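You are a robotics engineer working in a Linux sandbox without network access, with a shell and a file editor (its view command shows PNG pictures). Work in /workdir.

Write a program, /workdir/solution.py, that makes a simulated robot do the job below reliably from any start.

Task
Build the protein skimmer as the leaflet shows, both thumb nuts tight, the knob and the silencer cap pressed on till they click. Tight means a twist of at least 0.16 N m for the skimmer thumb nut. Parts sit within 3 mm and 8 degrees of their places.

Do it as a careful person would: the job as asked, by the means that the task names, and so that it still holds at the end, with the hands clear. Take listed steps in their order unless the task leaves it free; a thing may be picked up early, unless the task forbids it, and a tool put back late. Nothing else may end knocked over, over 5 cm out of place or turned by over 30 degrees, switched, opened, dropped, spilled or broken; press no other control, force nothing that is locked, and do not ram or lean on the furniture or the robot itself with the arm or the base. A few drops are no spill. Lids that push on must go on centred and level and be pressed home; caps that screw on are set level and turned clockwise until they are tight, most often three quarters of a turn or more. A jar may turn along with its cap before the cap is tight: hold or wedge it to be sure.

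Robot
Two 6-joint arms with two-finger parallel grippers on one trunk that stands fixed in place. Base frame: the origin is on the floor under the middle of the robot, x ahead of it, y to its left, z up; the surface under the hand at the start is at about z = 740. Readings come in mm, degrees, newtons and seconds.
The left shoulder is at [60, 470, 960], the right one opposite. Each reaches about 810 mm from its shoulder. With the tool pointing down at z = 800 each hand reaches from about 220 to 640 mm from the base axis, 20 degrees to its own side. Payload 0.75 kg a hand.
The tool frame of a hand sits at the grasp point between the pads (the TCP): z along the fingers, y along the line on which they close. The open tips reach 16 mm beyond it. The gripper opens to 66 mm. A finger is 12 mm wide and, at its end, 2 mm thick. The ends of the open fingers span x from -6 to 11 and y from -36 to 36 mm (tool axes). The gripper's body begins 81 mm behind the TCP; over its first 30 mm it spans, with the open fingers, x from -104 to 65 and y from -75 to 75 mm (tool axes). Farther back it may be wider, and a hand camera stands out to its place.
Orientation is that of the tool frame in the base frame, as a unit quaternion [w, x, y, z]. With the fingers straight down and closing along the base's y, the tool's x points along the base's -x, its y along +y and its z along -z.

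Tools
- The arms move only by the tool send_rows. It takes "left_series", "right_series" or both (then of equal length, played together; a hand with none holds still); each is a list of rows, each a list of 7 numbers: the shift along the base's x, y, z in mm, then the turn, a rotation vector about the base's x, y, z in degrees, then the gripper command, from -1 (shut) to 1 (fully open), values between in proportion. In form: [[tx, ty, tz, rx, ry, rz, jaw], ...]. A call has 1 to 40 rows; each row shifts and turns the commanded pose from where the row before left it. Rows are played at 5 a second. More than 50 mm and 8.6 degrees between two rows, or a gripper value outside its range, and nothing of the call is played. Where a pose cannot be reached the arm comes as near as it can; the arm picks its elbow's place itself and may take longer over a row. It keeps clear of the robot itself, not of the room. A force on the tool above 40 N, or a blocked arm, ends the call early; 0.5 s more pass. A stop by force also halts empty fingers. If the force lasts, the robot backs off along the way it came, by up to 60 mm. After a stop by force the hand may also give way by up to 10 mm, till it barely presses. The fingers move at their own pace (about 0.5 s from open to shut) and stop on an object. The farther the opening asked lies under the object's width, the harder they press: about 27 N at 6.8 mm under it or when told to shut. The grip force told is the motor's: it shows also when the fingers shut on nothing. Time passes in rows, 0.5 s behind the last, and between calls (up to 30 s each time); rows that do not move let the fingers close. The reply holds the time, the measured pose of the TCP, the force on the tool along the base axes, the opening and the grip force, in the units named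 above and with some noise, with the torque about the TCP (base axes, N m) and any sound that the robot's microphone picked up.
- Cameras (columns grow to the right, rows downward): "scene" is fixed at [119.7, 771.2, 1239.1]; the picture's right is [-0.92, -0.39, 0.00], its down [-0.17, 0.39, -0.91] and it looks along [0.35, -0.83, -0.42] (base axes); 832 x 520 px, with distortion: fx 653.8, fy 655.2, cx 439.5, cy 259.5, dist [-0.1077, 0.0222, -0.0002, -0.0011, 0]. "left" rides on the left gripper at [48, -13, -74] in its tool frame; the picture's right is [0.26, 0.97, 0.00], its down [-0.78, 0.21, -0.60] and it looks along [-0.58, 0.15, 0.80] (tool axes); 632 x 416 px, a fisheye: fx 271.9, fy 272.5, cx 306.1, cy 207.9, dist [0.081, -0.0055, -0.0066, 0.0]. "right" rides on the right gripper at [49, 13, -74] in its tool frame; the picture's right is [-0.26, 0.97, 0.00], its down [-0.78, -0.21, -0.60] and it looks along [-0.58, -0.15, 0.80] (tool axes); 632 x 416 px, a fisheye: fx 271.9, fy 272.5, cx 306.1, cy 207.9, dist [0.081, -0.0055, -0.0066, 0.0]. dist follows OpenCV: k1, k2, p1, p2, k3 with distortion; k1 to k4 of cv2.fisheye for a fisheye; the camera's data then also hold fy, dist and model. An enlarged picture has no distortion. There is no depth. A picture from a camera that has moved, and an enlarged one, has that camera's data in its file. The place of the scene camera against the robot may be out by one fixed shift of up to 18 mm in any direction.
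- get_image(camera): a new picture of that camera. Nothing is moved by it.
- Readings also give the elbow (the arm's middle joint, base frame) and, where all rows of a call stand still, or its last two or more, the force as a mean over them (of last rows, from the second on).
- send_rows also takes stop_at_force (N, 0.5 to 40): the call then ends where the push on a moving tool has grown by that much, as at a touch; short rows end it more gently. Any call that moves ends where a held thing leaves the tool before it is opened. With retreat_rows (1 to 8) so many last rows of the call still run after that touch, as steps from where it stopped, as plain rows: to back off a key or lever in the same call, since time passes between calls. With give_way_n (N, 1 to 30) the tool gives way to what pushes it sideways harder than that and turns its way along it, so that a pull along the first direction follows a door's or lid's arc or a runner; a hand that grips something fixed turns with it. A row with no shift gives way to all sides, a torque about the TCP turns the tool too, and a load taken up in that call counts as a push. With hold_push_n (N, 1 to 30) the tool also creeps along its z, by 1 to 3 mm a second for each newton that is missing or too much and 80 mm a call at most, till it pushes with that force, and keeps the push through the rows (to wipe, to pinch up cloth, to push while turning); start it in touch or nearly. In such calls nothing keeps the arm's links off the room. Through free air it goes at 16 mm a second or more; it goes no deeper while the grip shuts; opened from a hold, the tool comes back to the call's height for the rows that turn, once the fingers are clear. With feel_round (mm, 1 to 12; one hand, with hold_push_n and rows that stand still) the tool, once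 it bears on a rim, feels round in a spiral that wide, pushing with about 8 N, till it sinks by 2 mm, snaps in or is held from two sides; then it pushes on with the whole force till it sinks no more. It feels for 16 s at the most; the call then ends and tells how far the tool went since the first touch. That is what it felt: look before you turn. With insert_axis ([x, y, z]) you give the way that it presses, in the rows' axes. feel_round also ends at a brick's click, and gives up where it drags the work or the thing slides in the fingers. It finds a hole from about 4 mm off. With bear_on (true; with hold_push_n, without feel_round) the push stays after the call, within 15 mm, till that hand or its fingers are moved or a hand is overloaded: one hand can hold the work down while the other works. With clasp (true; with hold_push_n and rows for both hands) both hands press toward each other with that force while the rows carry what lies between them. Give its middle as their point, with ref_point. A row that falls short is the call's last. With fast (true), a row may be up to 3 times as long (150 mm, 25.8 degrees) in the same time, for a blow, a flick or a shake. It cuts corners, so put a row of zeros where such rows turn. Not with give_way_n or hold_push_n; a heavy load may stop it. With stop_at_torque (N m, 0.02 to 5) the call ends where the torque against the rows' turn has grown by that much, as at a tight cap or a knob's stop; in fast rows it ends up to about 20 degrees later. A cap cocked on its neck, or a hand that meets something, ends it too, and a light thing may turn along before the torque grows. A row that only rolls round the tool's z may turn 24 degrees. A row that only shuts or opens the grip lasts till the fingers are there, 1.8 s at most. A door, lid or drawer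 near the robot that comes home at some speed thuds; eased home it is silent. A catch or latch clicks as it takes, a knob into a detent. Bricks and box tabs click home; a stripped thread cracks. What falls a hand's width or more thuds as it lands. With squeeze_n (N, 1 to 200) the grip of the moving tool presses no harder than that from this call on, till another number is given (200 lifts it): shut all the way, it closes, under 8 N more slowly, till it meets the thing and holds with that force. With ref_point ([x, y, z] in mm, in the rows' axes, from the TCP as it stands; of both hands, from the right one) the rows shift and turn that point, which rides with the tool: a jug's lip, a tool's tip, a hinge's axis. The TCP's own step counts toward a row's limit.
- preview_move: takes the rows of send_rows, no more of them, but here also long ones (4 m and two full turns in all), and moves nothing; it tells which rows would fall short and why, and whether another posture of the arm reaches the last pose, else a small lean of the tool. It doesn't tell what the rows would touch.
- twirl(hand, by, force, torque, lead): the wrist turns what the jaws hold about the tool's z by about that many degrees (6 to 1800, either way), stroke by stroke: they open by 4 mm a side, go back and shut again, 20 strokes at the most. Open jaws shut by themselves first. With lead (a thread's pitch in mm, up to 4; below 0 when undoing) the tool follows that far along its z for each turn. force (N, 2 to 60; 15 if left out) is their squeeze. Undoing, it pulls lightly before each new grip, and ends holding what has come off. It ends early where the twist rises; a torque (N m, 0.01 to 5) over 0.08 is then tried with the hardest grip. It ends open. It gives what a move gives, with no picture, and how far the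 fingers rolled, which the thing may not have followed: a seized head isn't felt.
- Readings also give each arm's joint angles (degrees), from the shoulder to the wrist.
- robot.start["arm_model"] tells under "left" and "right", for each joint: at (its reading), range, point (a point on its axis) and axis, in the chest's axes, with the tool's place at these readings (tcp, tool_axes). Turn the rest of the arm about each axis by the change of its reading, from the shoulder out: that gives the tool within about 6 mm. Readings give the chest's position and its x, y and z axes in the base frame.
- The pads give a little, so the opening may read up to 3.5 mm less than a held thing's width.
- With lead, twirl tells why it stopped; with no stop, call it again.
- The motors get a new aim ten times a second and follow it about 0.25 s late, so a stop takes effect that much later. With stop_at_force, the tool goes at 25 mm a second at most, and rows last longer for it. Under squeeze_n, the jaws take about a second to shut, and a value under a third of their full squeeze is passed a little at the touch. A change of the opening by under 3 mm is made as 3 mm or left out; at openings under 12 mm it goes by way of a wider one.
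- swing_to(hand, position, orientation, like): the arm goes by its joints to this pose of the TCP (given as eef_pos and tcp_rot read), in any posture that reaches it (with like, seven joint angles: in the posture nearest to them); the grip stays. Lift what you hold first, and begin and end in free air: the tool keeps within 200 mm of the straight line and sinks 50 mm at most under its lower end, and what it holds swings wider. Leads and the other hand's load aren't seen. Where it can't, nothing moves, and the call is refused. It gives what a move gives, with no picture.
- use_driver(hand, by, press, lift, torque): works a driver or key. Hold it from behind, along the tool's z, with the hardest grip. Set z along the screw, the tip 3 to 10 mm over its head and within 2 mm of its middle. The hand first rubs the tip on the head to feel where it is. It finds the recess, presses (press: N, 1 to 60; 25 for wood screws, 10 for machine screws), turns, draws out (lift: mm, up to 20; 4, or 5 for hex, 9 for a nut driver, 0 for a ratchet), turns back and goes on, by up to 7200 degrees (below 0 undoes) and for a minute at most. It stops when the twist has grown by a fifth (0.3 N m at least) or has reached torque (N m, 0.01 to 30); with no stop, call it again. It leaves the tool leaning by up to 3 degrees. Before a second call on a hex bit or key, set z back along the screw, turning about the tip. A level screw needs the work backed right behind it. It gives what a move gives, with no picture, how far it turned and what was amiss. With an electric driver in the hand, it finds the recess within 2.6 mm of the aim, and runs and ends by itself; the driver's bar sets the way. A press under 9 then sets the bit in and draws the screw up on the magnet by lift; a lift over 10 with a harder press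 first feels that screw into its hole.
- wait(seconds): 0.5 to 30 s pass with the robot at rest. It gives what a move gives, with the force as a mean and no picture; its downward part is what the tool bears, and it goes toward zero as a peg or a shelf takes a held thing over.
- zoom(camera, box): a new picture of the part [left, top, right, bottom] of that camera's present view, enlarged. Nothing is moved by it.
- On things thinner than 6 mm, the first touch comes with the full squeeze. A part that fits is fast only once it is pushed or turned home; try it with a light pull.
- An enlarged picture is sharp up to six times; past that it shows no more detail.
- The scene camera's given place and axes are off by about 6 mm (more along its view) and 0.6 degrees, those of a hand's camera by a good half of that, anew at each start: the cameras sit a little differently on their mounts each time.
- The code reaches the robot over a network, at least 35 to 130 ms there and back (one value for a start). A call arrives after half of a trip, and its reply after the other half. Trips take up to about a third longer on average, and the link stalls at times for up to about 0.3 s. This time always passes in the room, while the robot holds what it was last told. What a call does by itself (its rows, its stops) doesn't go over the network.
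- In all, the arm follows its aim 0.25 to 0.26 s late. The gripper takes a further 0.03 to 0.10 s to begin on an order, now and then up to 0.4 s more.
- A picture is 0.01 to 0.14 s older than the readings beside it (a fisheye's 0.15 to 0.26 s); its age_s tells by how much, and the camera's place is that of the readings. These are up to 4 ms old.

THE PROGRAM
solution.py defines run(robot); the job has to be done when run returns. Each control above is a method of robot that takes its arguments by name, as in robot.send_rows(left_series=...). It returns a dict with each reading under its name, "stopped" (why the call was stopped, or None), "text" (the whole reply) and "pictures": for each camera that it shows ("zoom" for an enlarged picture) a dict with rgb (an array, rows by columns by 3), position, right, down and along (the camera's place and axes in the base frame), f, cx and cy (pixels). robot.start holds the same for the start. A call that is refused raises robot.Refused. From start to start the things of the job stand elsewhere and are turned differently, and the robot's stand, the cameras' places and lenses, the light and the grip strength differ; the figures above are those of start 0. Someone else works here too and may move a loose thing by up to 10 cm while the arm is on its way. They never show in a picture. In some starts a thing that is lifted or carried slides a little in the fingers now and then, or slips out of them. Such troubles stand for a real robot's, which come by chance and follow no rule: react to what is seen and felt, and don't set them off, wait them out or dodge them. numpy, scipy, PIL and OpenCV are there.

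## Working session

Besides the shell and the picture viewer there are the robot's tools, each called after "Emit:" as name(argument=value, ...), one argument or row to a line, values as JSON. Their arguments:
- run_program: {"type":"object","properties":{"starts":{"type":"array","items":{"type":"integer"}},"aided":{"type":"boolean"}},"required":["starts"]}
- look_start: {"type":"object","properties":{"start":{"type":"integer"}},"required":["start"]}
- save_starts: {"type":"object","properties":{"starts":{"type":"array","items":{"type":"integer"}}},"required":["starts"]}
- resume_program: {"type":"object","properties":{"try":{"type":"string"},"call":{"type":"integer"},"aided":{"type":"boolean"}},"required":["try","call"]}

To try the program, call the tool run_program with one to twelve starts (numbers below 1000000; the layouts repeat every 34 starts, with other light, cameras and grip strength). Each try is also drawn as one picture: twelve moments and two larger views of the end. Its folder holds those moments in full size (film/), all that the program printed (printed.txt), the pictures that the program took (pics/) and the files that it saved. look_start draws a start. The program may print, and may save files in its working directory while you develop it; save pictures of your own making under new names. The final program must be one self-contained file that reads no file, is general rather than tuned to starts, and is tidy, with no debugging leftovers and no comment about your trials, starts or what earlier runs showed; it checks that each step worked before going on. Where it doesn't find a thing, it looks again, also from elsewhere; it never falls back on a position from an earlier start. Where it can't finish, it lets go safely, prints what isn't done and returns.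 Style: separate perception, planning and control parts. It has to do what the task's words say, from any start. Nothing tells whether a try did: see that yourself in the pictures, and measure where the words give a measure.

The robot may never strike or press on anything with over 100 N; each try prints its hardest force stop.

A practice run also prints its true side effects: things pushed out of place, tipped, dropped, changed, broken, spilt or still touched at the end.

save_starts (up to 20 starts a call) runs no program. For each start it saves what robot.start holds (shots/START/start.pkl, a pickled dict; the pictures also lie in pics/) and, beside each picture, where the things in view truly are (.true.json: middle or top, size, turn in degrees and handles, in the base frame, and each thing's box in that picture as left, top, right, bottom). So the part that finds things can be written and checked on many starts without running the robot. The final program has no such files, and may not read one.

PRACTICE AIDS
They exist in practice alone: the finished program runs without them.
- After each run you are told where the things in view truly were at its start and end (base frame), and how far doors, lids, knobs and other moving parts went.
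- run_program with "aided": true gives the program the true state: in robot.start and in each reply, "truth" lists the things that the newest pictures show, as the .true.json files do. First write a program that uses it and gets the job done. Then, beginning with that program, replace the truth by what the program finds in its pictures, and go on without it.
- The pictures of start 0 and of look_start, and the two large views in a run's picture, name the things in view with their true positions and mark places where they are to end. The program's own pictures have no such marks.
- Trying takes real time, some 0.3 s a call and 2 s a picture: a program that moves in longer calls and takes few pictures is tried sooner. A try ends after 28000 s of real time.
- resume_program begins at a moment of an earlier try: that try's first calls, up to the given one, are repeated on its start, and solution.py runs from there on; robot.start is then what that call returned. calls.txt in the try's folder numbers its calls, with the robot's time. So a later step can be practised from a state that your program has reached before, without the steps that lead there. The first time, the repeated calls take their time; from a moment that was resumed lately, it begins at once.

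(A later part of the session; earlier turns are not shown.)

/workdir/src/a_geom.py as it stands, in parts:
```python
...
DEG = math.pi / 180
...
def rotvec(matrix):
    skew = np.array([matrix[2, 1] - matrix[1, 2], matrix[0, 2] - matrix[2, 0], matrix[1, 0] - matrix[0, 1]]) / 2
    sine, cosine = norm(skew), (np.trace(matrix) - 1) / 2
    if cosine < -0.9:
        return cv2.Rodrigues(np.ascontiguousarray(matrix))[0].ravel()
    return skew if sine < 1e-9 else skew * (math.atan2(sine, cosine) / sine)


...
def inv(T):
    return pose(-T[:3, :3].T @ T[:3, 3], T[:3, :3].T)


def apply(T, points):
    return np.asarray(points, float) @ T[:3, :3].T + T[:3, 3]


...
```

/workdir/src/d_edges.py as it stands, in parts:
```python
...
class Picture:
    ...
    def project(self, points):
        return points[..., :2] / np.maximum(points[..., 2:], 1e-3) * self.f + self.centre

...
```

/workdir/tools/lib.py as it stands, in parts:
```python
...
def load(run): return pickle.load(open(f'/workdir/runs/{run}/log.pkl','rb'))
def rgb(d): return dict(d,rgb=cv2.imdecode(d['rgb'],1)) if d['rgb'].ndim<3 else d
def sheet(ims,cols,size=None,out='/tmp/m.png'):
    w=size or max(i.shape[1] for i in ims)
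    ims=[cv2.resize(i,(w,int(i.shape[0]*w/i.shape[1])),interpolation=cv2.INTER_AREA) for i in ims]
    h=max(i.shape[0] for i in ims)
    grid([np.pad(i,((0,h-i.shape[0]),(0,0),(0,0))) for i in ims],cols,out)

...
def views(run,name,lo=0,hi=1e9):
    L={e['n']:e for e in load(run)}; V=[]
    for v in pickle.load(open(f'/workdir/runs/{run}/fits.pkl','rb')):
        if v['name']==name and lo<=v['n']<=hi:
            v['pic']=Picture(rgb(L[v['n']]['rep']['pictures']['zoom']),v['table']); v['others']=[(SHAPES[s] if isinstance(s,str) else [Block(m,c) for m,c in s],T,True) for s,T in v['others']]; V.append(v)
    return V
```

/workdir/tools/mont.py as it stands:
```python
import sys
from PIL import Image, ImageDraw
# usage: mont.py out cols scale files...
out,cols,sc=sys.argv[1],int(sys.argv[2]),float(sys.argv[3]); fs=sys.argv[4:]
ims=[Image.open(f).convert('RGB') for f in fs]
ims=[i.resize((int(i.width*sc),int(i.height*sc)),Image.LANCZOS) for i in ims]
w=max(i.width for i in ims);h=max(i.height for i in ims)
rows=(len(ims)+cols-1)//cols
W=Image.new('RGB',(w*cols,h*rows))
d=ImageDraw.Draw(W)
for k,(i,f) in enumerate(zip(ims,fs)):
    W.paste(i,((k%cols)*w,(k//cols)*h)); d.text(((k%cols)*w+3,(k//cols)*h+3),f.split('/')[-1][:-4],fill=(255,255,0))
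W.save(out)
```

```bash
cd /workdir && cat src/j_work.py exp/common.py exp/e9.py exp/r2.py; for f in tools/*.sh tools/lib.py tools/bundle.py; do echo "## $f"; cat $f; done
```

```text
# ======================================================================
# Control: taking parts, fitting them and pressing them home
# ======================================================================

HOVER, HARDEST_PUSH = 14.0, 25.0
PECKS = [(0, 0), (0, 0), (0, 0), (0.6, 0), (-0.3, 0.5), (-0.3, -0.5), (-1, 0), (0.5, 0.9), (0.5, -0.9)]


def misfit(part, goal):
    """How far a part is from a pose: sideways and upward in mm, and its tilt in degrees."""
    offset = apply(inv(goal), part.T[:3, 3])
    turn = 0 if part.round else abs(wrap(yaw_of(part.T) - yaw_of(goal)))
    return norm(offset[:2]) + 50 * turn, offset[2], angle_between(part.T[:3, 2], goal[:3, 2]) / DEG


class Hands:
    def __init__(self, world, planner):
        self.world, self.planner, self.estimate = world, planner, world.estimate

    def go(self, arm, q):
        """Goes to a posture, if there is a free way."""
        stations = None if q is None else self.planner.way(arm, q)
        if stations is not None:
            arm.swing(*stations)
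        return stations is not None

    def go_home(self, arm):
        if not self.go(arm, home_posture(arm)):
            raise Trouble(f"the {arm.side} arm finds no free way back")

    def travel(self, arm, T, *later):
        """Goes to a pose, first sending the other arm home if it is in the way there or at some later poses."""
        q = arm.solve(T, limits=False)
        if self.planner.crowded(arm, [T, *later]) or not self.go(arm, q):
            self.go_home(self.world.other(arm))
            if not self.go(arm, q):
                raise Trouble(f"the {arm.side} arm finds no free way")

    def watch(self, arm, point, radius, *poses):
        """The cameras for work at a point, after the free hand has gone where it sees that point."""
        other = self.world.other(arm)
        postures = [q for q in (arm.angles, *(arm.solve(T, limits=False) for T in poses)) if q is not None]
        other.opening = Arm.OPEN
        for q in self.planner.viewpoints(other, point, postures, hidden_by=arm.bodies(arm.angles, arm.width), radius=radius)[:3]:
            if self.go(other, q):
                return [self.world.eyes[arm], self.world.eyes[other]]
        self.go_home(other)
        return [self.world.eyes[arm], self.world.scene]

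    def pick(self, thing, carry):
        arm, grip = carry.arm, GRIPS[thing.kind]
        log('pick', thing.name, arm.side, 'lean %.0f cost %.1f' % (math.degrees(math.atan2(-carry.grasp[2, 0], -carry.grasp[2, 2])), carry.cost))  #D
        self.reach(arm, thing, carry.grasp, open_width(thing))
        arm.grip(max(grip.width - grip.pinch, 0))
        log('  width', arm.width)  #D
        if not grip.width - 4.5 < arm.width < grip.width + 1.5 or arm.width < 1.5:
            raise Trouble(f"the {thing.name} is not between the fingers")
        self.estimate.attach(thing.frame, arm.tool)
        self.estimate.loosen(thing.frame, spreads(0.8, 0.5, 1.5, 1.5), arm.T @ pose(PADS))
        arm.move(raised(arm.T, grip.lift), 7)

    def reach(self, arm, thing, G, opening):
        """Makes sure from above that a part is where it should be, and lowers the fingers to a pose in its axes."""
        above = approach_height(thing, thing.T, thing.T @ G)
        arm.opening = max(opening, 45)
        self.travel(arm, raised(thing.T @ G, above), thing.T @ G)
        self.world.jostle(thing, 5)
        if not self.world.look(self.world.eyes[arm], thing):
            raise Trouble(f"the {thing.name} is not where it was")
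        arm.opening = opening
        arm.move(raised(thing.T @ G, above - 17), 6)
        arm.settle(raised(thing.T @ G, above - 17), 1.5, 3)
        arm.move(thing.T @ G, 8)
        arm.settle(thing.T @ G, 0.7, 0.4 if GRIPS[thing.kind].wall else 0.8)
        log('  at', twist_between(thing.T @ G, arm.T) / U6)  #D
        if norm(twist_between(thing.T @ G, arm.T)[:3]) > 3:
            raise Trouble(f"the fingers met something at the {thing.name}")

    def tool_for(self, thing, T, up=0.0):
        """Where the tool must be for the part that it holds to stand at a pose."""
        return raised(T, up) @ inv(thing.frame.local)

    def measure_held(self, arm, thing, slip):
        self.world.slipped(arm, thing, slip)
        if not self.world.look(self.world.eyes[arm], thing):
            raise Trouble(f"the {thing.name} is not seen in the fingers")

    def set_down(self, thing, carry):
        """Stands the held part on the table."""
        arm = carry.arm
        self.measure_held(arm, thing, 1)
        self.travel(arm, self.tool_for(thing, carry.goal, 25), self.tool_for(thing, carry.goal))
        self.measure_held(arm, thing, 1.5)
        arm.move(self.tool_for(thing, carry.goal, 4), 8)
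        arm.move(self.tool_for(thing, carry.goal, -1), 2)
        self.release(arm, thing)
        self.estimate.put(thing.frame, None, pose([*thing.T[:2, 3], TABLE_Z], rot_z(yaw_of(thing.T))), thing.standing_spread(2))
        self.withdraw(arm, thing)
        if not self.world.look(self.world.eyes[arm], thing):
            raise Trouble(f"the {thing.name} does not stand where it was set down")

    def release(self, arm, thing, onto=None):
        self.estimate.attach(thing.frame, onto and onto.frame)
        arm.grip(open_width(thing))

    def withdraw(self, arm, thing):
        arm.move(raised(arm.T, max(approach_height(thing, thing.T, arm.T), 25)), 8)

    def measure(self, cameras, part, host, point):
        """Measures a part and its host from the working hand and from aside."""
        around = np.vstack([apply(part.T, part.corners), point + lattice((-32, 32), (-32, 32), (-22, 5))])
        seen = self.world.look(cameras[0], part, host, around=around)
        if host.round:
            seen += self.world.look(cameras[1], part, host, around=around)
        else:
            seen += self.world.look(cameras[1], host) + self.world.look(cameras[1], part)
        for thing in (part, host):
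            if thing not in seen:
                raise Trouble(f"the {thing.name} is not seen where it should be")

    def fit(self, step, carry):
        """Brings the held part to its seat, and lets go of it there."""
        arm, part, host = carry.arm, self.world.things[step.part], self.world.things[step.host]
        seat = pose(step.seat, rot_z(yaw_of(carry.goal) - yaw_of(host.T)))

        def tool(up, aside=(0, 0)):
            return self.tool_for(part, host.T @ shifted(seat, [*aside, up]))

        def measure(gate, slip):
            self.world.slipped(arm, part, slip)
            self.world.jostle(host, 1)
            self.measure(cameras, part, host, apply(host.T @ seat, gate * EZ))
            log('  measured', np.array(misfit(part, host.T @ seat)), 'F', arm.force)  #D
            return misfit(part, host.T @ seat)

        self.measure_held(arm, part, 1)
        self.travel(arm, tool(step.gates[0] + HOVER))
        lowest = step.gates[0] - 3 if step.finish == "slip on" else 0
        cameras = self.watch(arm, apply(host.T @ seat, step.gates[0] * EZ), part.radius, tool(lowest))
        self.world.jostle(host, 3)
        measure(step.gates[0], 1.5)
        for gate in step.gates:
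            for aside in PECKS:
                arm.move(tool(gate + 3, aside), 6)
                measure(gate, 0.3)
                arm.settle(tool(gate + 2, aside), 0.55, 1.5, 4)
                log('  aligned', apply(inv(host.T @ seat), part.T[:3, 3]))  #D
                arm.move(tool(gate - 4, aside), 1.6)
                log('  probed', apply(inv(host.T @ seat), part.T[:3, 3]), arm.force)  #D
                level, height, tilt = measure(gate, 0.8)
                if level < 1.3 and tilt < 4 and height < gate - (2.2 if step.finish == "press" else 0.3):
                    break
            else:
                raise Trouble(f"the {part.name} does not go in")
        if step.finish == "screw":
            self.screw(arm, part, host)
        elif step.finish != "slip on":
            self.sink(arm, tool(0), 24 if step.finish == "click" else 6)
            measure(0, 0.8)  #D
        self.release(arm, part, host)
        self.withdraw(arm, part)
        if step.finish == "slip on":
            self.estimate.put(part.frame, host.frame, raised(seat, 0.3 * lowest), spreads(0.5, 0.3 * lowest, 3, 0))
        self.world.jostle(part, 3)
        self.measure(cameras, part, host, apply(host.T, step.seat))
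        log('DONE', part.name, apply(inv(host.T @ seat), part.T[:3, 3]), 'tilt %.1f' % misfit(part, host.T @ seat)[2])  #D
        if misfit(part, host.T @ seat)[1] > 1.2:
            self.push(step)

    def sink(self, arm, T, last_push):
        """Goes down to a pose, pushing harder while it is held back."""
        push = 0
        while (left := arm.T[2, 3] - T[2, 3]) > 0.7 and push <= HARDEST_PUSH:
            stride = min(left, 10)
            arm.move(raised(T, left - stride), 2.6, push=push)
            log('  sink', push, arm.T[:3, 3] - T[:3, 3], arm.force)  #D
            if arm.T[2, 3] - T[2, 3] > left - 0.5 * stride:
                push += 5
        arm.press(max(arm.push, last_push))
        log('  pressed', arm.push, arm.T[:3, 3] - T[:3, 3], arm.force)  #D
        arm.relax()

    def push(self, step):
        """Pushes a part down to its seat with the fingertips."""
        part, host = self.world.things[step.part], self.world.things[step.host]
        seat = pose(step.seat, rot_z(yaw_of(part.T) - yaw_of(host.T)))
        _, arm, G, _ = self.planner.push(part, host.T @ seat)
        if arm is None:
            raise Trouble(f"no hand can push the {part.name}")
        proud = misfit(part, host.T @ seat)[1]
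        log('push', part.name, arm.side, 'lean %.0f' % math.degrees(math.atan2(-G[2, 0], -G[2, 2])))  #D
        arm.opening = touch_width(part)
        self.travel(arm, raised(host.T @ seat @ G, proud + 22), host.T @ seat @ G)
        cameras = self.watch(arm, part.T[:3, 3], part.radius, host.T @ seat @ G)
        arm.move(raised(host.T @ seat @ G, proud + 5), 6)
        self.measure(cameras, part, host, part.T[:3, 3])
        arm.settle(raised(host.T @ seat @ G, proud + 2.5), 0.4, 1)
        log('  width', arm.width)  #D
        self.sink(arm, host.T @ seat @ G, 24 if step.finish == "click" else 6)
        self.estimate.put(part.frame, host.frame, raised(seat, (arm.T @ inv(G))[2, 3] - (host.T @ seat)[2, 3]), spreads(0.5, 1.5, 2, 0))
        self.measure(cameras, part, host, part.T[:3, 3])  #D
        arm.move(raised(host.T @ seat @ G, proud + 24), 8)
        self.world.jostle(part, 5)
        self.measure(cameras, part, host, part.T[:3, 3])
        log('PUSHED', part.name, apply(inv(host.T @ seat), part.T[:3, 3]), 'tilt %.1f' % misfit(part, host.T @ seat)[2])  #D

    def screw(self, arm, nut, base):
        checkpoint(self.world, 'screw' + nut.name[:3])  #D
        arm.press(4)
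        log('  pressed', nut.T[:3, 3], arm.force)  #D
        self.estimate.attach(nut.frame, base.frame)
        for _ in range(3):
            arm.take(arm.robot.twirl(hand=arm.side, by=1500, force=12, torque=0.24, lead=1.0))
            log(arm.text, arm.T[:3, 3])  #D
            if arm.stopped:
                break
        arm.anchor()
        self.estimate.loosen(nut.frame, spreads(0.3, 4, 1, 0))
        self.world.jostle(base, 10)

import pickle, time, os, traceback
np.set_printoptions(precision=2, suppress=True, linewidth=200)
U6=spreads(1,1,1,1)
DBG=dict(n=0,t=0,f=None,keep=True)
def log(*a):
    if DBG['f'] is None: DBG['f']=open('dbg.txt','w')
    print('%d %.0f|'%(DBG['n'],DBG['t']),*a,file=DBG['f'],flush=True)
class Rec:
    def __init__(s, robot):
        s.r=robot; s.start=robot.start; s.Refused=robot.Refused; s.log=[]; s.n=0; s.tag=None
        s.log.append(dict(n=0,call='start',kw={},rep=dict(robot.start),tag=None))
    def __getattr__(s,name):
        if name.startswith('__'): raise AttributeError(name)
        f=getattr(s.r,name)
        def g(**kw):
            s.n+=1
            r=f(**kw); DBG['n']=s.n; DBG['t']=r.get('time',DBG['t']); rep=dict(r)
            rep['pictures']={c:{k:(v if k!='rgb' else cv2.imencode('.jpg',v,[1,95,7,0x111111])[1]) for k,v in p.items()} for c,p in r.get('pictures',{}).items()}
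            odd=[l for l in r['text'].split('\n') if not l.startswith(('time','left_','right_','chest','truth','Picture','picture')) and 'joints allow' not in l]
            if odd and name!='zoom': log('   TEXT',name,' / '.join(odd)[:500])
            s.log.append(dict(n=s.n,call=name,kw=kw,rep=rep,tag=s.tag)); return r
        return g
    def save(s): pickle.dump(s.log,open('log.pkl','wb')); pickle.dump(FITS,open('fits.pkl','wb'))
def draw(pic,solids,T,others=(),im=None,text=None,up=1):
    if im is None: im=cv2.resize(np.ascontiguousarray(pic.rgb[...,::-1]),None,fx=up,fy=up,interpolation=cv2.INTER_CUBIC)
    o=Outline(pic,solids,T,list(others),1.0,700)
    for p,c in zip(pic.project(apply(T,o.points)),o.contour):
        cv2.circle(im,tuple(int(v) for v in np.round(((p+.5)*up-.5)*16)),14,(255,0,255) if c else (0,255,255),-1,16,4)
    if text: cv2.putText(im,text,(5,22),0,.7,(0,255,0),2)
    return im
FITS=[]
def watch():
    os.makedirs('fits',exist_ok=True); plain=World.fit
    def fit(w,camera,picture,solids,frame):
        f=plain(w,camera,picture,solids,frame); name=([t.name for t in w.things.values() if t.frame is frame]+['fingers'])[0]
        d=both_parts(camera.frame.T[:3,:3])@twist_between(f.guess,f.T)/U6
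        log('   fit',camera.name,name,'q%.2f n%d'%(f.quality,f.count),d.round(1))
        K={id(v):k for k,v in SHAPES.items()}
        FITS.append(dict(n=DBG['n'],cam=camera.name,name=name,T=f.T,G=f.guess,cov=f.covariance,C=camera.frame.T,q=f.quality,table=picture.table,others=[(K.get(id(s)) or [(b.material,b.corners) for b in s],T) for s,T,_ in f.others if s is not ARM_LINK]))
        picture.im=draw(picture,solids,f.T,[o[:2] for o in f.others],getattr(picture,'im',None)); picture.k=getattr(picture,'k',0)+1
        cv2.putText(picture.im,'%d %s %.2f'%(DBG['n'],name,f.quality),(5,24*picture.k),0,.8,(0,255,0),2)
        cv2.imwrite('fits/%04d.jpg'%DBG['n'],picture.im); return f
    World.fit=fit; follow=Arm.follow
    def fol(a,path,**k):
        before=[a.angles,*path][-2]; follow(a,path,**k); a.robot.log[-1].update(side=a.side,want=path[-1]-a.joints.offsets,d=path[-1]-before,aim=a.last_aim,got=a.joints.read,rows=len(path))
    Arm.follow=fol
def run(robot):
    rec=Rec(robot); watch()
    try: main(rec)
    except BaseException: log(traceback.format_exc()); raise SystemExit(1)
    finally: rec.save()
NAMES={'skimmer base':'base','skimmer pump':'pump','air silencer':'silencer','silencer foam':'foam','skimmer thumb nut':'first nut','skimmer thumb nut2':'second nut'}
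def truth(r):
    d={}
    for t in r['truth']:
        n=t['name']
        while n in d: n+='2'
        d[n]=t
    return d
def cheat(w,start):
    tr={NAMES.get(n,n):t for n,t in truth(start).items()}; T={}
    for n,t in tr.items(): T[n]=pose([*t['centre'][:2],t['foot_top_z'][0]],rot_z(t['yaw']*DEG))
    T['cone plate']=T['cone plate']@pose([0,-13,0]); T['seal board']=T['large seal']@pose([40,0,-17]); T['pipe stand']=T['outlet pipe']@pose([25,0,-8])
    if abs(T['base'][0,3]-405)<3: T['knob']=pose([521,-364,740]); T['silencer cap']=pose([387,-469.5,740])
    w.table_edge=215 if 'knob' in T else 248
    for n in T:
        t=w.things[n]; t.located=True; w.estimate.put(t.frame,None,T[n],spreads(1 if n=='base' else 2,.1,.02,0 if t.round else 1))
def view(A,target,dist,az,el,d=(-.25,0,1),roll=0):
    ray=np.array([math.cos(az)*math.cos(el),math.sin(az)*math.cos(el),-math.sin(el)]); eye=target-ray*dist
    R=tool_axes(A.azimuth(eye),0,roll); R=turn_onto(R@unit(d),ray)@R
    return A.solve(pose(eye-R@[48,-13*A.sign,-74],R))
def home(A): return A.solve(pose([280,430*A.sign,1050],tool_axes(0)))
def calibrate(w):
    B=w.things['base']
    for A in w.arms: A.anchor(); A.swing(home(A)); w.look_at_fingers(A)
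    for A in w.arms:
        c=B.T[:3,3]+[0,0,50]
        for dist,daz,el,roll in ((380,0,50,0),(330,.7,55,-1),(330,-.6,50,1)):
            A.swing(view(A,c,dist,A.azimuth(c)+daz*A.sign,el*DEG,roll=roll)); w.look(w.eyes[A],B)
        A.swing(home(A)); log(A.joints.offsets/DEG)
    w.look(w.scene,B)

def checkpoint(w,name):
    F=w.estimate.frames; r=w.arms[0].robot
    pickle.dump(dict(start=r.start,P=w.estimate.P,frames=[(None if f.parent is None else F.index(f.parent),f.local) for f in F],edge=w.table_edge,loc={n:t.located for n,t in w.things.items()},
      arms=[(a.joints.read,a.joints.offsets,a.opening,a.extra_sag,a.last_aim,a.command) for a in w.arms],tables=[c.table for c in (w.scene,*w.eyes.values())],n=r.n),open('ck_%d.pkl'%r.n,'wb')); log('CHECKPOINT',name)
def restore(r,run,n):
    d=pickle.load(open(f'/workdir/runs/{run}/ck_{n}.pkl','rb')); now=r.start; r.start=d['start']; w=World(r); F=w.estimate.frames; w.estimate.P=d['P']; w.table_edge=d['edge']; r.n=DBG['n']=d['n']
    for f,(p,l) in zip(F,d['frames']): f.parent=None if p is None else F[p]; f.local=l
    for n,t in w.things.items(): t.located=d['loc'][n]
    for a,v in zip(w.arms,d['arms']):
        a.joints.read,a.joints.offsets,a.opening,a.extra_sag,a.last_aim,a.command=v
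        if now: a.take(now)
    for c,t in zip((w.scene,*w.eyes.values()),d['tables']): c.table=t
    return w
def prepare(w,P,H):
    S=w.things; W=P.work_place(); P.reserved=[(S['base'],W)]; log('place',W[:3,3],yaw_of(W)/DEG)
    for t in P.in_the_way(W): c=P.aside(t); H.pick(t,c); H.set_down(t,c)
    t=S['base']; c=P.carry(t,t.T,W); H.pick(t,c); H.set_down(t,c); log('base at',t.T[:3,3],yaw_of(t.T)/DEG)
def steps(w,P,H,first=0,last=99):
    S=w.things; P.reserved=[(S['base'],S['base'].T)]
    for k,st in list(enumerate(LEAFLET))[first:last]:
        checkpoint(w,'%d %s'%(k,st.part)); t=S[st.part]
        for _ in range(3):
            goal=S[st.host].T@pose(st.seat); rise=st.gates[0]+HOVER
            if st.finish=='slip on': goal=raised(goal,st.gates[0]-2); rise=16
            cs=P.route(t,goal,rise,[0] if st.finish=='screw' else LEANS); H.pick(t,cs[0])
            if len(cs)==1: H.fit(st,cs[0]); break
            H.set_down(t,cs[0])
    checkpoint(w,'end')
def main(r):
    w=World(r); cheat(w,r.start); calibrate(w); P=Planner(w); H=Hands(w,P); checkpoint(w,'calibrated'); prepare(w,P,H); steps(w,P,H,0,6)
def main(r):
    w=restore(r,'015_start3',107); P=Planner(w); H=Hands(w,P)
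    for k in range(3):
        H.push(LEAFLET[0])
        if misfit(w.things['large seal'],w.things['base'].T@pose(LEAFLET[0].seat))[1]<1: break
    steps(w,P,H,1,6)
## tools/f.sh
# usage: f.sh run cols scale n1 n2 ...  (a-b = range)
cd /workdir; r=$(ls -d runs/$1* | tail -1); c=$2; s=$3; shift 3; F=""
for n in "$@"; do for k in $(seq ${n%-*} ${n#*-}); do f=$r/fits/$(printf %04d $k).jpg; [ -f $f ] && F="$F $f"; done; done
python3 tools/mont.py /tmp/m.png $c $s $F
## tools/l.sh
# usage: l.sh RUN [from [to]] : log without fit lines (F=1 with)
cd /workdir; r=$(ls -d runs/$1* | tail -1); awk -v a=${2:-0} -v b=${3:-99999} '$1>=a && $1<=b || !/^[0-9]+ [0-9]+\|/' $r/dbg.txt | { [ -n "$F" ] && cat || grep -v '   fit '; } | grep -v '^ *[~^]*$' | tr -s ' ' | cut -c1-${W:-150}
## tools/mk.sh
cd /workdir; cat src/*.py exp/common.py "$@" > solution.py
## tools/rs.sh
# usage: rs.sh RUN CALL FIRST LAST
cd /workdir; echo "RUN,CALL,FIRST,LAST='$1',$2,$3,$4" > /tmp/args.py; sh tools/mk.sh exp/e9.py /tmp/args.py exp/r.py
## tools/lib.py
import sys,glob,os
sys.path.insert(0,'/workdir/tools')
for _f in sorted(glob.glob('/workdir/src/*.py'))+['/workdir/exp/common.py']:
    exec(compile(open(_f).read(),_f,'exec'))
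from plot import panel,grid
def load(run): return pickle.load(open(f'/workdir/runs/{run}/log.pkl','rb'))
def rgb(d): return dict(d,rgb=cv2.imdecode(d['rgb'],1)) if d['rgb'].ndim<3 else d
def sheet(ims,cols,size=None,out='/tmp/m.png'):
    w=size or max(i.shape[1] for i in ims)
    ims=[cv2.resize(i,(w,int(i.shape[0]*w/i.shape[1])),interpolation=cv2.INTER_AREA) for i in ims]
    h=max(i.shape[0] for i in ims)
    grid([np.pad(i,((0,h-i.shape[0]),(0,0),(0,0))) for i in ims],cols,out)

class Replay:
    Refused=RuntimeError
    def __init__(s,run): s.L=load(run); s.start=s.L[0]['rep']; s.k=0
    def __getattr__(s,name):
        def f(**kw):
            s.k+=1; e=s.L[s.k]; assert e['call']==name,(s.k,name,e['call']); return dict(e['rep'],pictures={c:rgb(p) for c,p in e['rep']['pictures'].items()})
        return f
def views(run,name,lo=0,hi=1e9):
    L={e['n']:e for e in load(run)}; V=[]
    for v in pickle.load(open(f'/workdir/runs/{run}/fits.pkl','rb')):
        if v['name']==name and lo<=v['n']<=hi:
            v['pic']=Picture(rgb(L[v['n']]['rep']['pictures']['zoom']),v['table']); v['others']=[(SHAPES[s] if isinstance(s,str) else [Block(m,c) for m,c in s],T,True) for s,T in v['others']]; V.append(v)
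    return V
## tools/bundle.py
from lib import *
def all_points(pic,solids,T,ref=None):
    eye=inv(T)[:3,3]; out=[]
    for k,s in enumerate(solids):
        if s.outlined:
            r=(ref or solids)[k]; reach=max(norm(eye-np.clip(eye,r.low,r.high)),40.)
            for pts,tg,f0,f1 in s.outline(eye,5*reach/pic.f): out.append(np.c_[pts,np.tile([k*1e3,f0*1e3,f1*1e3],(len(pts),1))])
    return np.vstack(out)
def bundle(make,P,views,iters=4,sig=1.5,sd=spreads(.7,.7,.3,.3)):
    "each view keeps its own pose"
    P=dict(P); P0=dict(P); free=list(P); n=len(free)
    for it in range(iters):
        H=np.eye(n)/sig**2; g=np.array([P0[k]-P[k] for k in free])/sig**2; Q=[]
        for v in views:
            pic=v['pic']; S=make(**P); G=v.setdefault('T0',v['T'])
            f=Fit(pic,S,G,np.diag(sd**2),v['others']); f.T=v['T']
            for sc in (2.,1.,1.): o=f.outline(f.T,sc,900); f.T,q=f.refine(f.T,sc,o) if len(o)>8 else (f.T,0)
            v['T']=f.T; v['S']=S; Q.append(q)
            if q<.15: continue
            o,T,res,w=f.matches; J=o.jacobian(pic,T); res=res+J@twist_between(G,T); key=np.c_[o.points,o.solid*1e3,o.faces*1e3]; K=[]
            for k in free:
                A=all_points(pic,make(**{**P,k:P[k]+1e-4}),T,S); d,i=cKDTree(A).query(key)
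                K.append(np.where(d<2e-3,(((A[i,:3]-o.points)@T[:3,:3].T)*J[:,:3]).sum(1)/1e-4,0))
            K=np.array(K).T; w=w/(.35**2+(.08*np.linalg.norm(J[:,:3],axis=1))**2)/5
            Hp=np.linalg.inv(J.T@(w[:,None]*J)+np.diag(sd**-2.)); B=K.T@(w[:,None]*J)
            H+=K.T@(w[:,None]*K)-B@Hp@B.T; g+=K.T@(w*res)-B@Hp@(J.T@(w*res))
        d=np.linalg.solve(H,g); e=np.sqrt(np.diag(np.linalg.inv(H)))
        for k,x in zip(free,d): P[k]+=x
    print('q %.2f (was %.2f)'%(np.mean(Q),np.mean([v['q'] for v in views])),' '.join('%s=%.2f%s'%(k,P[k],'(%.1f)'%s if s>.2 else '') for k,s in zip(free,e)),'last',np.abs(d).max().round(2))
    return P
def show(v): return draw(v['pic'],v['S'],v['T'],[o[:2] for o in v['others']])
```

```bash
cd /workdir && F=1 sh tools/l.sh 017 285 345; ls runs/017_start3; cat runs/017_start3/printed.txt | tail -5
```

```text
285 317| fit right body tube q0.66 n450 [-0.6 0.5 -0.4 0.2 0.2 -0.6]
285 317| DONE body tube [0.95 0.13 0.48] tilt 0.3
285 317| CHECKPOINT 4 cone plate
285 317| pick cone plate left lean 0 cost 0.0
288 324| fit left cone plate q0.83 n450 [-0.6 0.4 -0. -0.1 0.1 -0.1]
296 331| at [ 0.84 0.04 2.03 0.03 -0.22 -0.18]
297 332| width 35.5
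300 335| fit left cone plate q0.80 n450 [-0.5 0.2 0.8 -0.2 -0.1 -0. ]
304 343| fit left cone plate q0.78 n450 [-0. 0. 0. 0. 0. -0.]
304 343| fit left base q0.00 n0 [0. 0. 0. 0. 0. 0.]
305 343| fit right base q0.53 n450 [-0. -0.2 0.2 0. 0. -0. ]
306 343| fit right cone plate q0.80 n450 [-0.9 1.5 0.1 -0.2 -0.2 -0.1]
306 343| measured [ 1.06 29.66 0.24] F [ 7.3 -13.6 0.2]
309 346| fit left cone plate q0.78 n450 [ 0. -0. -0.2 0.1 0.1 0. ]
309 346| fit left base q0.00 n0 [0. 0. 0. 0. 0. 0.]
310 346| fit right base q0.52 n450 [-0.1 0. 0.3 0. 0. 0. ]
311 346| fit right cone plate q0.82 n450 [-0.3 0.8 -0.3 -0.1 -0.1 -0. ]
311 346| measured [ 0.44 15.25 0.14] F [ 0.1 -2.1 1.3]
315 350| aligned [-0.18 -0.58 17.83]
316 351| probed [ 0.19 -0.7 16.64] [ 1.2 -1.9 6.6]
318 352| fit left cone plate q0.77 n450 [-0. 0.1 -0.1 0.2 0.1 -0. ]
318 352| fit left base q0.00 n0 [0. 0. 0. 0. 0. 0.]
319 352| fit right base q0.52 n450 [ 0.3 -0.2 0.2 0. 0. -0. ]
320 352| fit right cone plate q0.83 n450 [-0.4 0.7 0. -0.1 -0.1 0. ]
320 352| measured [ 1.4 16.58 0.16] F [ 1.3 -2.1 6.7]
323 355| fit left cone plate q0.77 n450 [ 0. -0.1 -0.2 0.1 0. -0. ]
323 355| fit left base q0.00 n0 [0. 0. 0. 0. 0. 0.]
324 355| fit right base q0.54 n450 [ 0.2 -0.1 0.1 0. 0. -0. ]
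325 355| fit right cone plate q0.83 n450 [-0.4 0.5 -0.4 -0.1 -0.1 -0. ]
325 355| measured [ 1.25 16.92 0.13] F [ 1.3 -2. -6.6]
327 358| aligned [-0.34 0.16 18.48]
328 359| probed [-1.25 -1.09 17.27] [ 5.7 -10. 7.8]
330 360| fit left cone plate q0.77 n450 [-0. 0.5 0. 0.7 0.1 0. ]
330 360| fit left base q0.00 n0 [0. 0. 0. 0. 0. 0.]
331 360| fit right base q0.54 n450 [ 0.1 -0. 0.2 0. 0. -0. ]
332 360| fit right cone plate q0.82 n450 [-0.2 0.8 -0. -0.1 -0.1 -0. ]
332 360| measured [ 2.76 17.02 0.39] F [ 4.6 -8.9 7.7]
335 363| fit left cone plate q0.77 n450 [ 0. -0.2 -0.2 -0.1 0. 0. ]
335 363| fit left base q0.00 n0 [0. 0. 0. 0. 0. 0.]
336 363| fit right base q0.54 n450 [-0. -0.2 0.1 -0. 0. -0. ]
337 363| fit right cone plate q0.83 n450 [-0.2 0.7 -0.5 -0.1 -0.1 0. ]
337 363| measured [ 0.5 18.04 0.16] F [ 6.7 -17. -0.8]
337 363| aligned [-0.07 -0.49 18.04]
338 366| probed [ 0.37 -0.84 16.95] [ 6.8 -12.8 2.1]
340 367| fit left cone plate q0.78 n450 [-0. 0.3 0. 0.4 0. -0. ]
340 367| fit left base q0.00 n0 [0. 0. 0. 0. 0. 0.]
341 367| fit right base q0.55 n450 [ 0.2 -0.1 0.1 0. -0. -0. ]
342 367| fit right cone plate q0.83 n450 [-0.3 0.4 -0.1 -0.1 -0.1 -0. ]
342 367| measured [ 1.44 16.73 0.29] F [ 5.6 -12.3 2.5]
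345 370| fit left cone plate q0.78 n450 [ 0. 0. -0.1 0.1 0. -0. ]
345 370| fit left base q0.00 n0 [0. 0. 0. 0. 0. 0.]
 File "solution.py", line 1804, in run
 try: main(rec)
 File "solution.py", line 1873, in main
 steps(w,P,H,1,6)
 File "solution.py", line 1863, in steps
 if len(cs)==1: H.fit(st,cs[0]); break
 File "solution.py", line 1689, in fit
 raise Trouble(f"the {part.name} does not go in")
<run_path>.Trouble: the cone plate does not go in
calls.txt
ck_133.pkl
ck_175.pkl
ck_225.pkl
ck_285.pkl
dbg.txt
film
film.png
fits
fits.pkl
log.pkl
pics
printed.txt
solution.py
```

```bash
cd /workdir && sh tools/f.sh 017 3 0.8 309-316 && ls runs/017_start3/fits | tail -60 | tr '\n' ' '
```

```text
0285.jpg 0288.jpg 0300.jpg 0304.jpg 0305.jpg 0306.jpg 0309.jpg 0310.jpg 0311.jpg 0318.jpg 0319.jpg 0320.jpg 0323.jpg 0324.jpg 0325.jpg 0330.jpg 0331.jpg 0332.jpg 0335.jpg 0336.jpg 0337.jpg 0340.jpg 0341.jpg 0342.jpg 0345.jpg 0346.jpg 0347.jpg 0354.jpg 0355.jpg 0356.jpg 0359.jpg 0360.jpg 0361.jpg 0368.jpg 0369.jpg 0370.jpg 0373.jpg 0374.jpg 0375.jpg 0382.jpg 0383.jpg 0384.jpg 0387.jpg 0388.jpg 0389.jpg 0396.jpg 0397.jpg 0398.jpg 0401.jpg 0402.jpg 0403.jpg 0407.jpg 0408.jpg 0409.jpg 0412.jpg 0413.jpg 0414.jpg 0418.jpg 0419.jpg 0420.jpg 
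```

View /tmp/m.png

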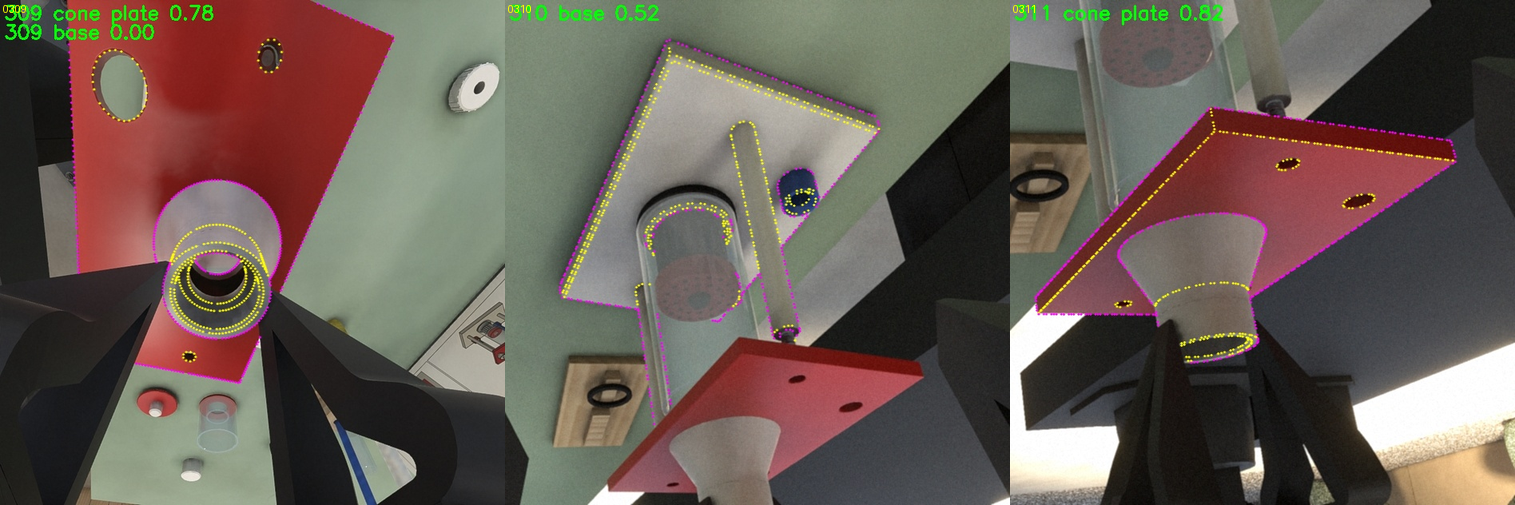

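```bash
cd /workdir && cat > /tmp/t.py <<'E'
import sys; sys.path.insert(0,'/workdir/tools')
from lib import *
V=[v for v in views('017_start3','cone plate',300,430) if v['cam']=='left']
B={v['n']:v for v in pickle.load(open('/workdir/runs/017_start3/fits.pkl','rb')) if v['name']=='base' and v['cam']=='left'}
ims=[]
for v in V[:14]:
    if v['n'] not in B: continue
    pic=v['pic']; Tb=B[v['n']]['G']; T=v['T']
    rel=inv(Tb)@T; print(v['n'],rel[:3,3]-[0,-10,127],rotvec(rel[:3,:3])/DEG)
    for x,h in ((66,28),(-66,14)):
        c=pic.project(apply(T,[x,0,8])).round().astype(int); up=224/(2*h)
        im=cv2.resize(np.ascontiguousarray(pic.rgb[c[1]-h:c[1]+h,c[0]-h:c[0]+h,::-1]),None,fx=up,fy=up,interpolation=cv2.INTER_CUBIC)
        im=(255*(im/255.)**.6).astype(np.uint8)
        a=np.linspace(0,6.28,14)
        for p in pic.project(apply(Tb,np.c_[x+1.9*np.cos(a),-10+1.9*np.sin(a),a*0+144])): cv2.circle(im,tuple(((p-c+h+.5)*up).astype(int).tolist()),1,(0,255,0),-1)
        cv2.putText(im,str(v['n']),(2,14),0,.5,(255,255,255)); ims.append(im)
sheet(ims,8)
E
python3 /tmp/t.py
```

```text
304 [-1.38  0.41 29.29] [-0.11 -0.08 -0.06]
309 [-0.45  0.21 15.19] [-0.06 -0.12 -0.1 ]
318 [-1.41 -1.09 16.37] [-0.1  -0.09 -0.03]
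323 [-1.19 -0.55 16.97] [ 0.18 -0.05  0.06]
330 [-2.43 -1.62 16.84] [-0.32 -0.07  0.12]
335 [-0.3  -0.36 18.13] [-0.02 -0.18  0.02]
340 [-1.15 -1.16 16.68] [-0.25 -0.01  0.02]
345 [ 0.73 -0.02 17.56] [ 0.04 -0.13 -0.05]
354 [-1.48 -2.05 17.04] [-0.28 -0.08  0.05]
359 [ 0.68  1.13 19.01] [ 0.29 -0.46  0.03]
368 [-1.36 -0.93 16.22] [ 0.01 -0.06  0.04]
373 [-2.61 -1.58 21.28] [-0.16  0.36  0.08]
382 [-2.19 -1.84 17.08] [-0.24 -0.07  0.05]
```

View /tmp/m.png

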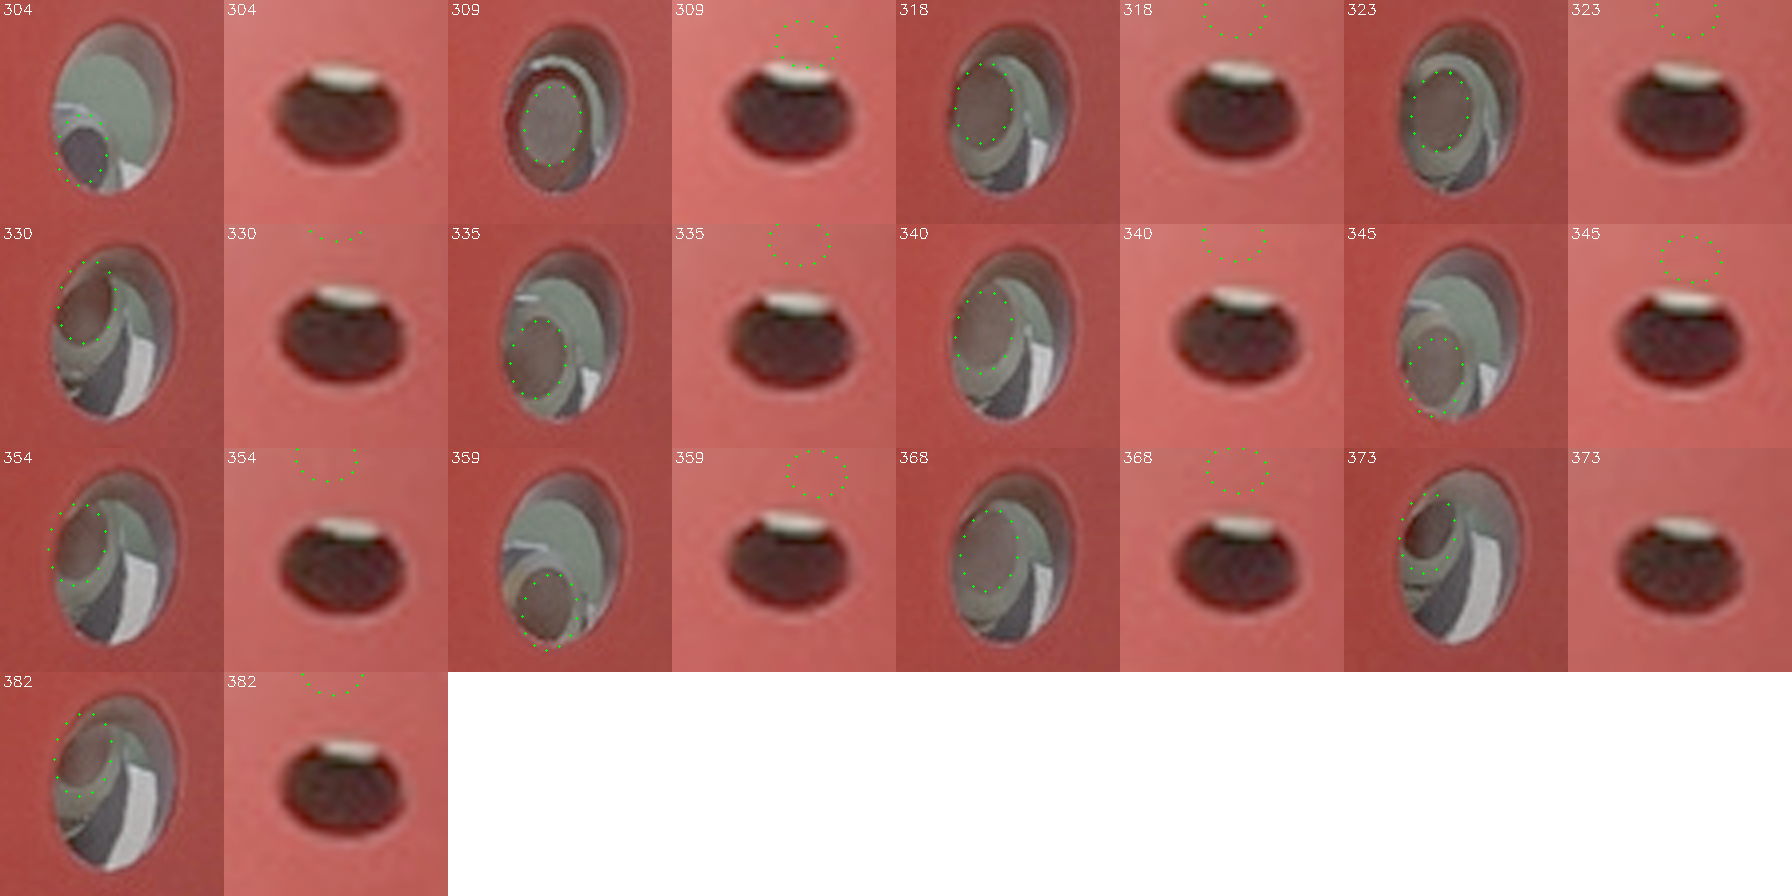

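```bash
cd /workdir; cat > /tmp/t.py <<'E'
import sys; sys.path.insert(0,'/workdir/tools')
from lib import *
L=load('017_start3'); p0=None
for e in L:
    if 303<=e['n']<=372 and 'left_eef_pos' in e['rep'] and e['call']!='zoom':
        r=e['rep']; p=np.array(r['left_eef_pos']); q=np.delete(r['left_joint angles'],2)*[-1,1,1,-1,1,-1]
        if p0 is None: p0=p+[0,0,-29.3]
        print(e['n'],e['call'][:4],e.get('rows',' '),'%.1f'%r['time'],(p-p0).round(1),'F',np.round(r['left_force']),'q',q[[0,1,2,4]], *(['aim',(e['aim']/DEG)[[0,1,2,4]],'err',((e['got']-e['want'])/DEG)[[0,1,2,4]]] if 'aim' in e else []))
E
python3 /tmp/t.py | tr -s ' '
```

```text
303 wait 342.6 [ 0. 0. 29.3] F [ 7. -14. 0.] q [-62. 38.1 52.9 86.3]
307 send 2 344.7 [ 0.7 -0.4 15.3] F [ 0. -3. 2.] q [-62. 38.4 54.9 84. ] aim [-61.64 38.09 53.98 84.39] err [-0.1 -0.14 0.98 -0.79]
308 wait 345.8 [ 0.9 0. 14.8] F [ 0. -2. 1.] q [-61.9 38.4 55. 83.9]
312 send 1 347.6 [ 0.5 -0.4 18.1] F [-0. -1. -7.] q [-61.9 38.4 54.5 84.5] aim [-61.65 36.27 53.18 84.45] err [-0.04 -0.19 0.39 -0.12]
313 send 1 348.4 [ 1.7 0. 16.9] F [-6. 11. -3.] q [-61.9 38.6 54.3 84.6] aim [-61.65 38.12 53.1 84.49] err [0.01 0.04 0.19 0. ]
314 send 1 349.2 [ 1.6 -1.9 20.8] F [-1. 3. -6.] q [-61.9 38.6 53.6 84.8] aim [-62.06 36.29 53.06 84.33] err [ 0.01 0.02 -0.5 0.26]
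315 send 1 350.0 [ 1.9 -1.1 17.2] F [ 8. -14. -2.] q [-61.9 38.6 54.3 84.3] aim [-62.03 36.32 54.14 84.2 ] err [ 0.01 0.04 0.15 -0.26]
316 send 4 351.4 [ 2. -0.7 16. ] F [ 1. -2. 7.] q [-61.8 38.5 54.6 84. ] aim [-61.93 37.72 55.1 83.2 ] err [ 0.04 -0.11 -0.51 0.55]
317 wait 352.4 [ 2. -0.7 15.9] F [ 1. -2. 7.] q [-61.8 38.5 54.7 84. ]
321 send 1 354.2 [ 1.7 -0.6 15.6] F [ 1. -3. -7.] q [-61.8 38.6 54.5 84.2] aim [-61.61 36.15 53.14 84.46] err [ 0.06 0.17 0.39 -0.29]
322 wait 355.3 [ 1.7 -0.6 16.4] F [ 1. -2. -7.] q [-61.8 38.6 54.5 84.3]
326 send 1 357.1 [ 2.3 -0.5 16.9] F [ 4. -6. -2.] q [-61.8 38.5 54.4 84.3] aim [-62.09 36.16 54.22 84.17] err [ 0.06 0.08 0.16 -0.08]
327 send 1 357.8 [ 1.8 -1.4 18. ] F [ 2. -3. -6.] q [-61.8 38.5 54.2 84.3] aim [-62.12 36.13 53.24 84.32] err [ 0.04 0.09 -0.05 -0.02]
328 send 4 359.2 [ 2.6 -1.8 16.9] F [ 6. -10. 8.] q [-61.8 38.2 55.1 83.2] aim [-62. 37.21 55.21 83.01] err [ 0.03 -0.36 -0.18 -0.05]
329 wait 360.3 [ 2.6 -1.8 16.9] F [ 5. -9. 8.] q [-61.8 38.1 55.1 83.1]
333 send 1 362.2 [ 1.4 -0.1 17.3] F [ 7. -16. -1.] q [-61.8 38. 55.3 83.7] aim [-61.49 35.56 55.04 83.47] err [-0.06 0.14 0.15 0.2 ]
334 wait 363.2 [ 1.7 0.1 17.7] F [ 7. -17. -1.] q [-61.7 37.9 55.4 83.5]
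338 send 4 365.6 [ 2.3 -0.7 16.7] F [ 7. -13. 2.] q [-61.7 37.6 56.1 82.5] aim [-61.75 35.86 55.99 82.17] err [ 0.07 -0.45 0.05 0.08]
339 wait 366.7 [ 2.2 -0.7 16.7] F [ 6. -12. 2.] q [-61.7 37.6 56.1 82.5]
343 send 1 368.4 [ 1.5 0.7 17.3] F [ 8. -17. -1.] q [-61.6 37.4 56.4 82.7] aim [-61.43 35.23 55.52 83.02] err [ 0.03 -0.15 0.71 -0.35]
344 wait 369.5 [ 1.7 1. 17.4] F [ 8. -16. -1.] q [-61.6 37.4 56.4 82.7]
348 send 1 371.3 [ 1.1 0.2 20. ] F [-2. 1. -5.] q [-61.6 37.3 56.1 82.9] aim [-61.65 35.22 54.82 82.84] err [ 0.08 -0.26 0.25 0.06]
349 send 1 372.0 [ 2.9 -1.2 16.7] F [-7. 13. -3.] q [-61.6 37.8 55.7 82.7] aim [-61.96 37.07 54.78 82.58] err [ 0.06 0.32 -0.16 -0.12]
350 send 1 373.0 [ 1.4 0.4 16.3] F [ 10. -16. -1.] q [-61.6 37.7 56.1 82.8] aim [-61.97 35.18 55.81 82.84] err [0.05 0.14 0.23 0.03]
351 send 1 373.8 [ 2.5 -2.1 20.5] F [ 6. -9. -4.] q [-61.6 37.5 55.5 82.7] aim [-61.97 35.14 54.81 82.59] err [ 0.01 0.03 -0.36 -0.11]
352 send 5 375.4 [ 3.1 -1. 17.1] F [-2. 4. 4.] q [-61.6 37.6 56.2 82.2] aim [-61.75 36.76 56.84 81.54] err [ 0.05 -0.06 -0.7 0.5 ]
353 wait 376.4 [ 3.1 -1. 17.1] F [-1. 5. 5.] q [-61.6 37.6 56.1 82.2]
357 send 1 378.3 [ 1.4 1.3 18.4] F [-1. 2. -5.] q [-61.6 37.6 55.9 83.4] aim [-62. 35.02 55.89 82.7 ] err [ 0.1 0.17 -0.05 0.73]
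358 wait 379.4 [ 1.1 0.9 18.7] F [ 0. 0. -4.] q [-61.6 37.5 55.8 83.4]
362 send 1 381.1 [ 1.4 0.2 19.2] F [ 4. -5. -3.] q [-61.6 37.5 55.8 83.1] aim [-62.04 35.19 55.77 82.55] err [ 0.09 -0.06 0.03 0.39]
363 send 1 381.9 [ 2.4 -2.3 18.7] F [-2. 6. -1.] q [-61.6 37.5 55.9 82.3] aim [-62.07 36.98 54.99 82.44] err [ 0.08 -0.02 0.09 -0.44]
364 send 1 382.6 [ 1.4 -0.7 19.7] F [-6. 12. -5.] q [-61.6 37.5 55.7 83. ] aim [-62.08 36.45 54.82 82.78] err [ 0.1 -0.03 -0.11 0.31]
365 send 1 383.4 [ 3. -1.1 18.9] F [-0. 0. 1.] q [-61.7 37.6 55.7 82.7] aim [-62.1 36.71 55.82 82.45] err [ 0.06 0.08 -0.14 0.01]
366 send 4 384.8 [ 2.2 -0.7 16.4] F [ 5. -6. 8.] q [-61.6 37.5 56.4 82.2] aim [-62.01 36.57 56.83 81.38] err [ 0.12 -0.13 -0.43 0.57]
367 wait 385.9 [ 2.2 -0.7 16.4] F [ 4. -5. 9.] q [-61.6 37.5 56.4 82.2]
371 send 1 387.7 [ 2.9 -1.9 20.8] F [ 1. -2. -4.] q [-61.6 37.4 55.7 82.6] aim [-61.64 35.2 54.73 82.65] err [ 0.06 -0.12 0. -0.08]
372 wait 388.7 [ 3. -2.1 21.1] F [ 1. -2. -4.] q [-61.6 37.4 55.6 82.5]
```

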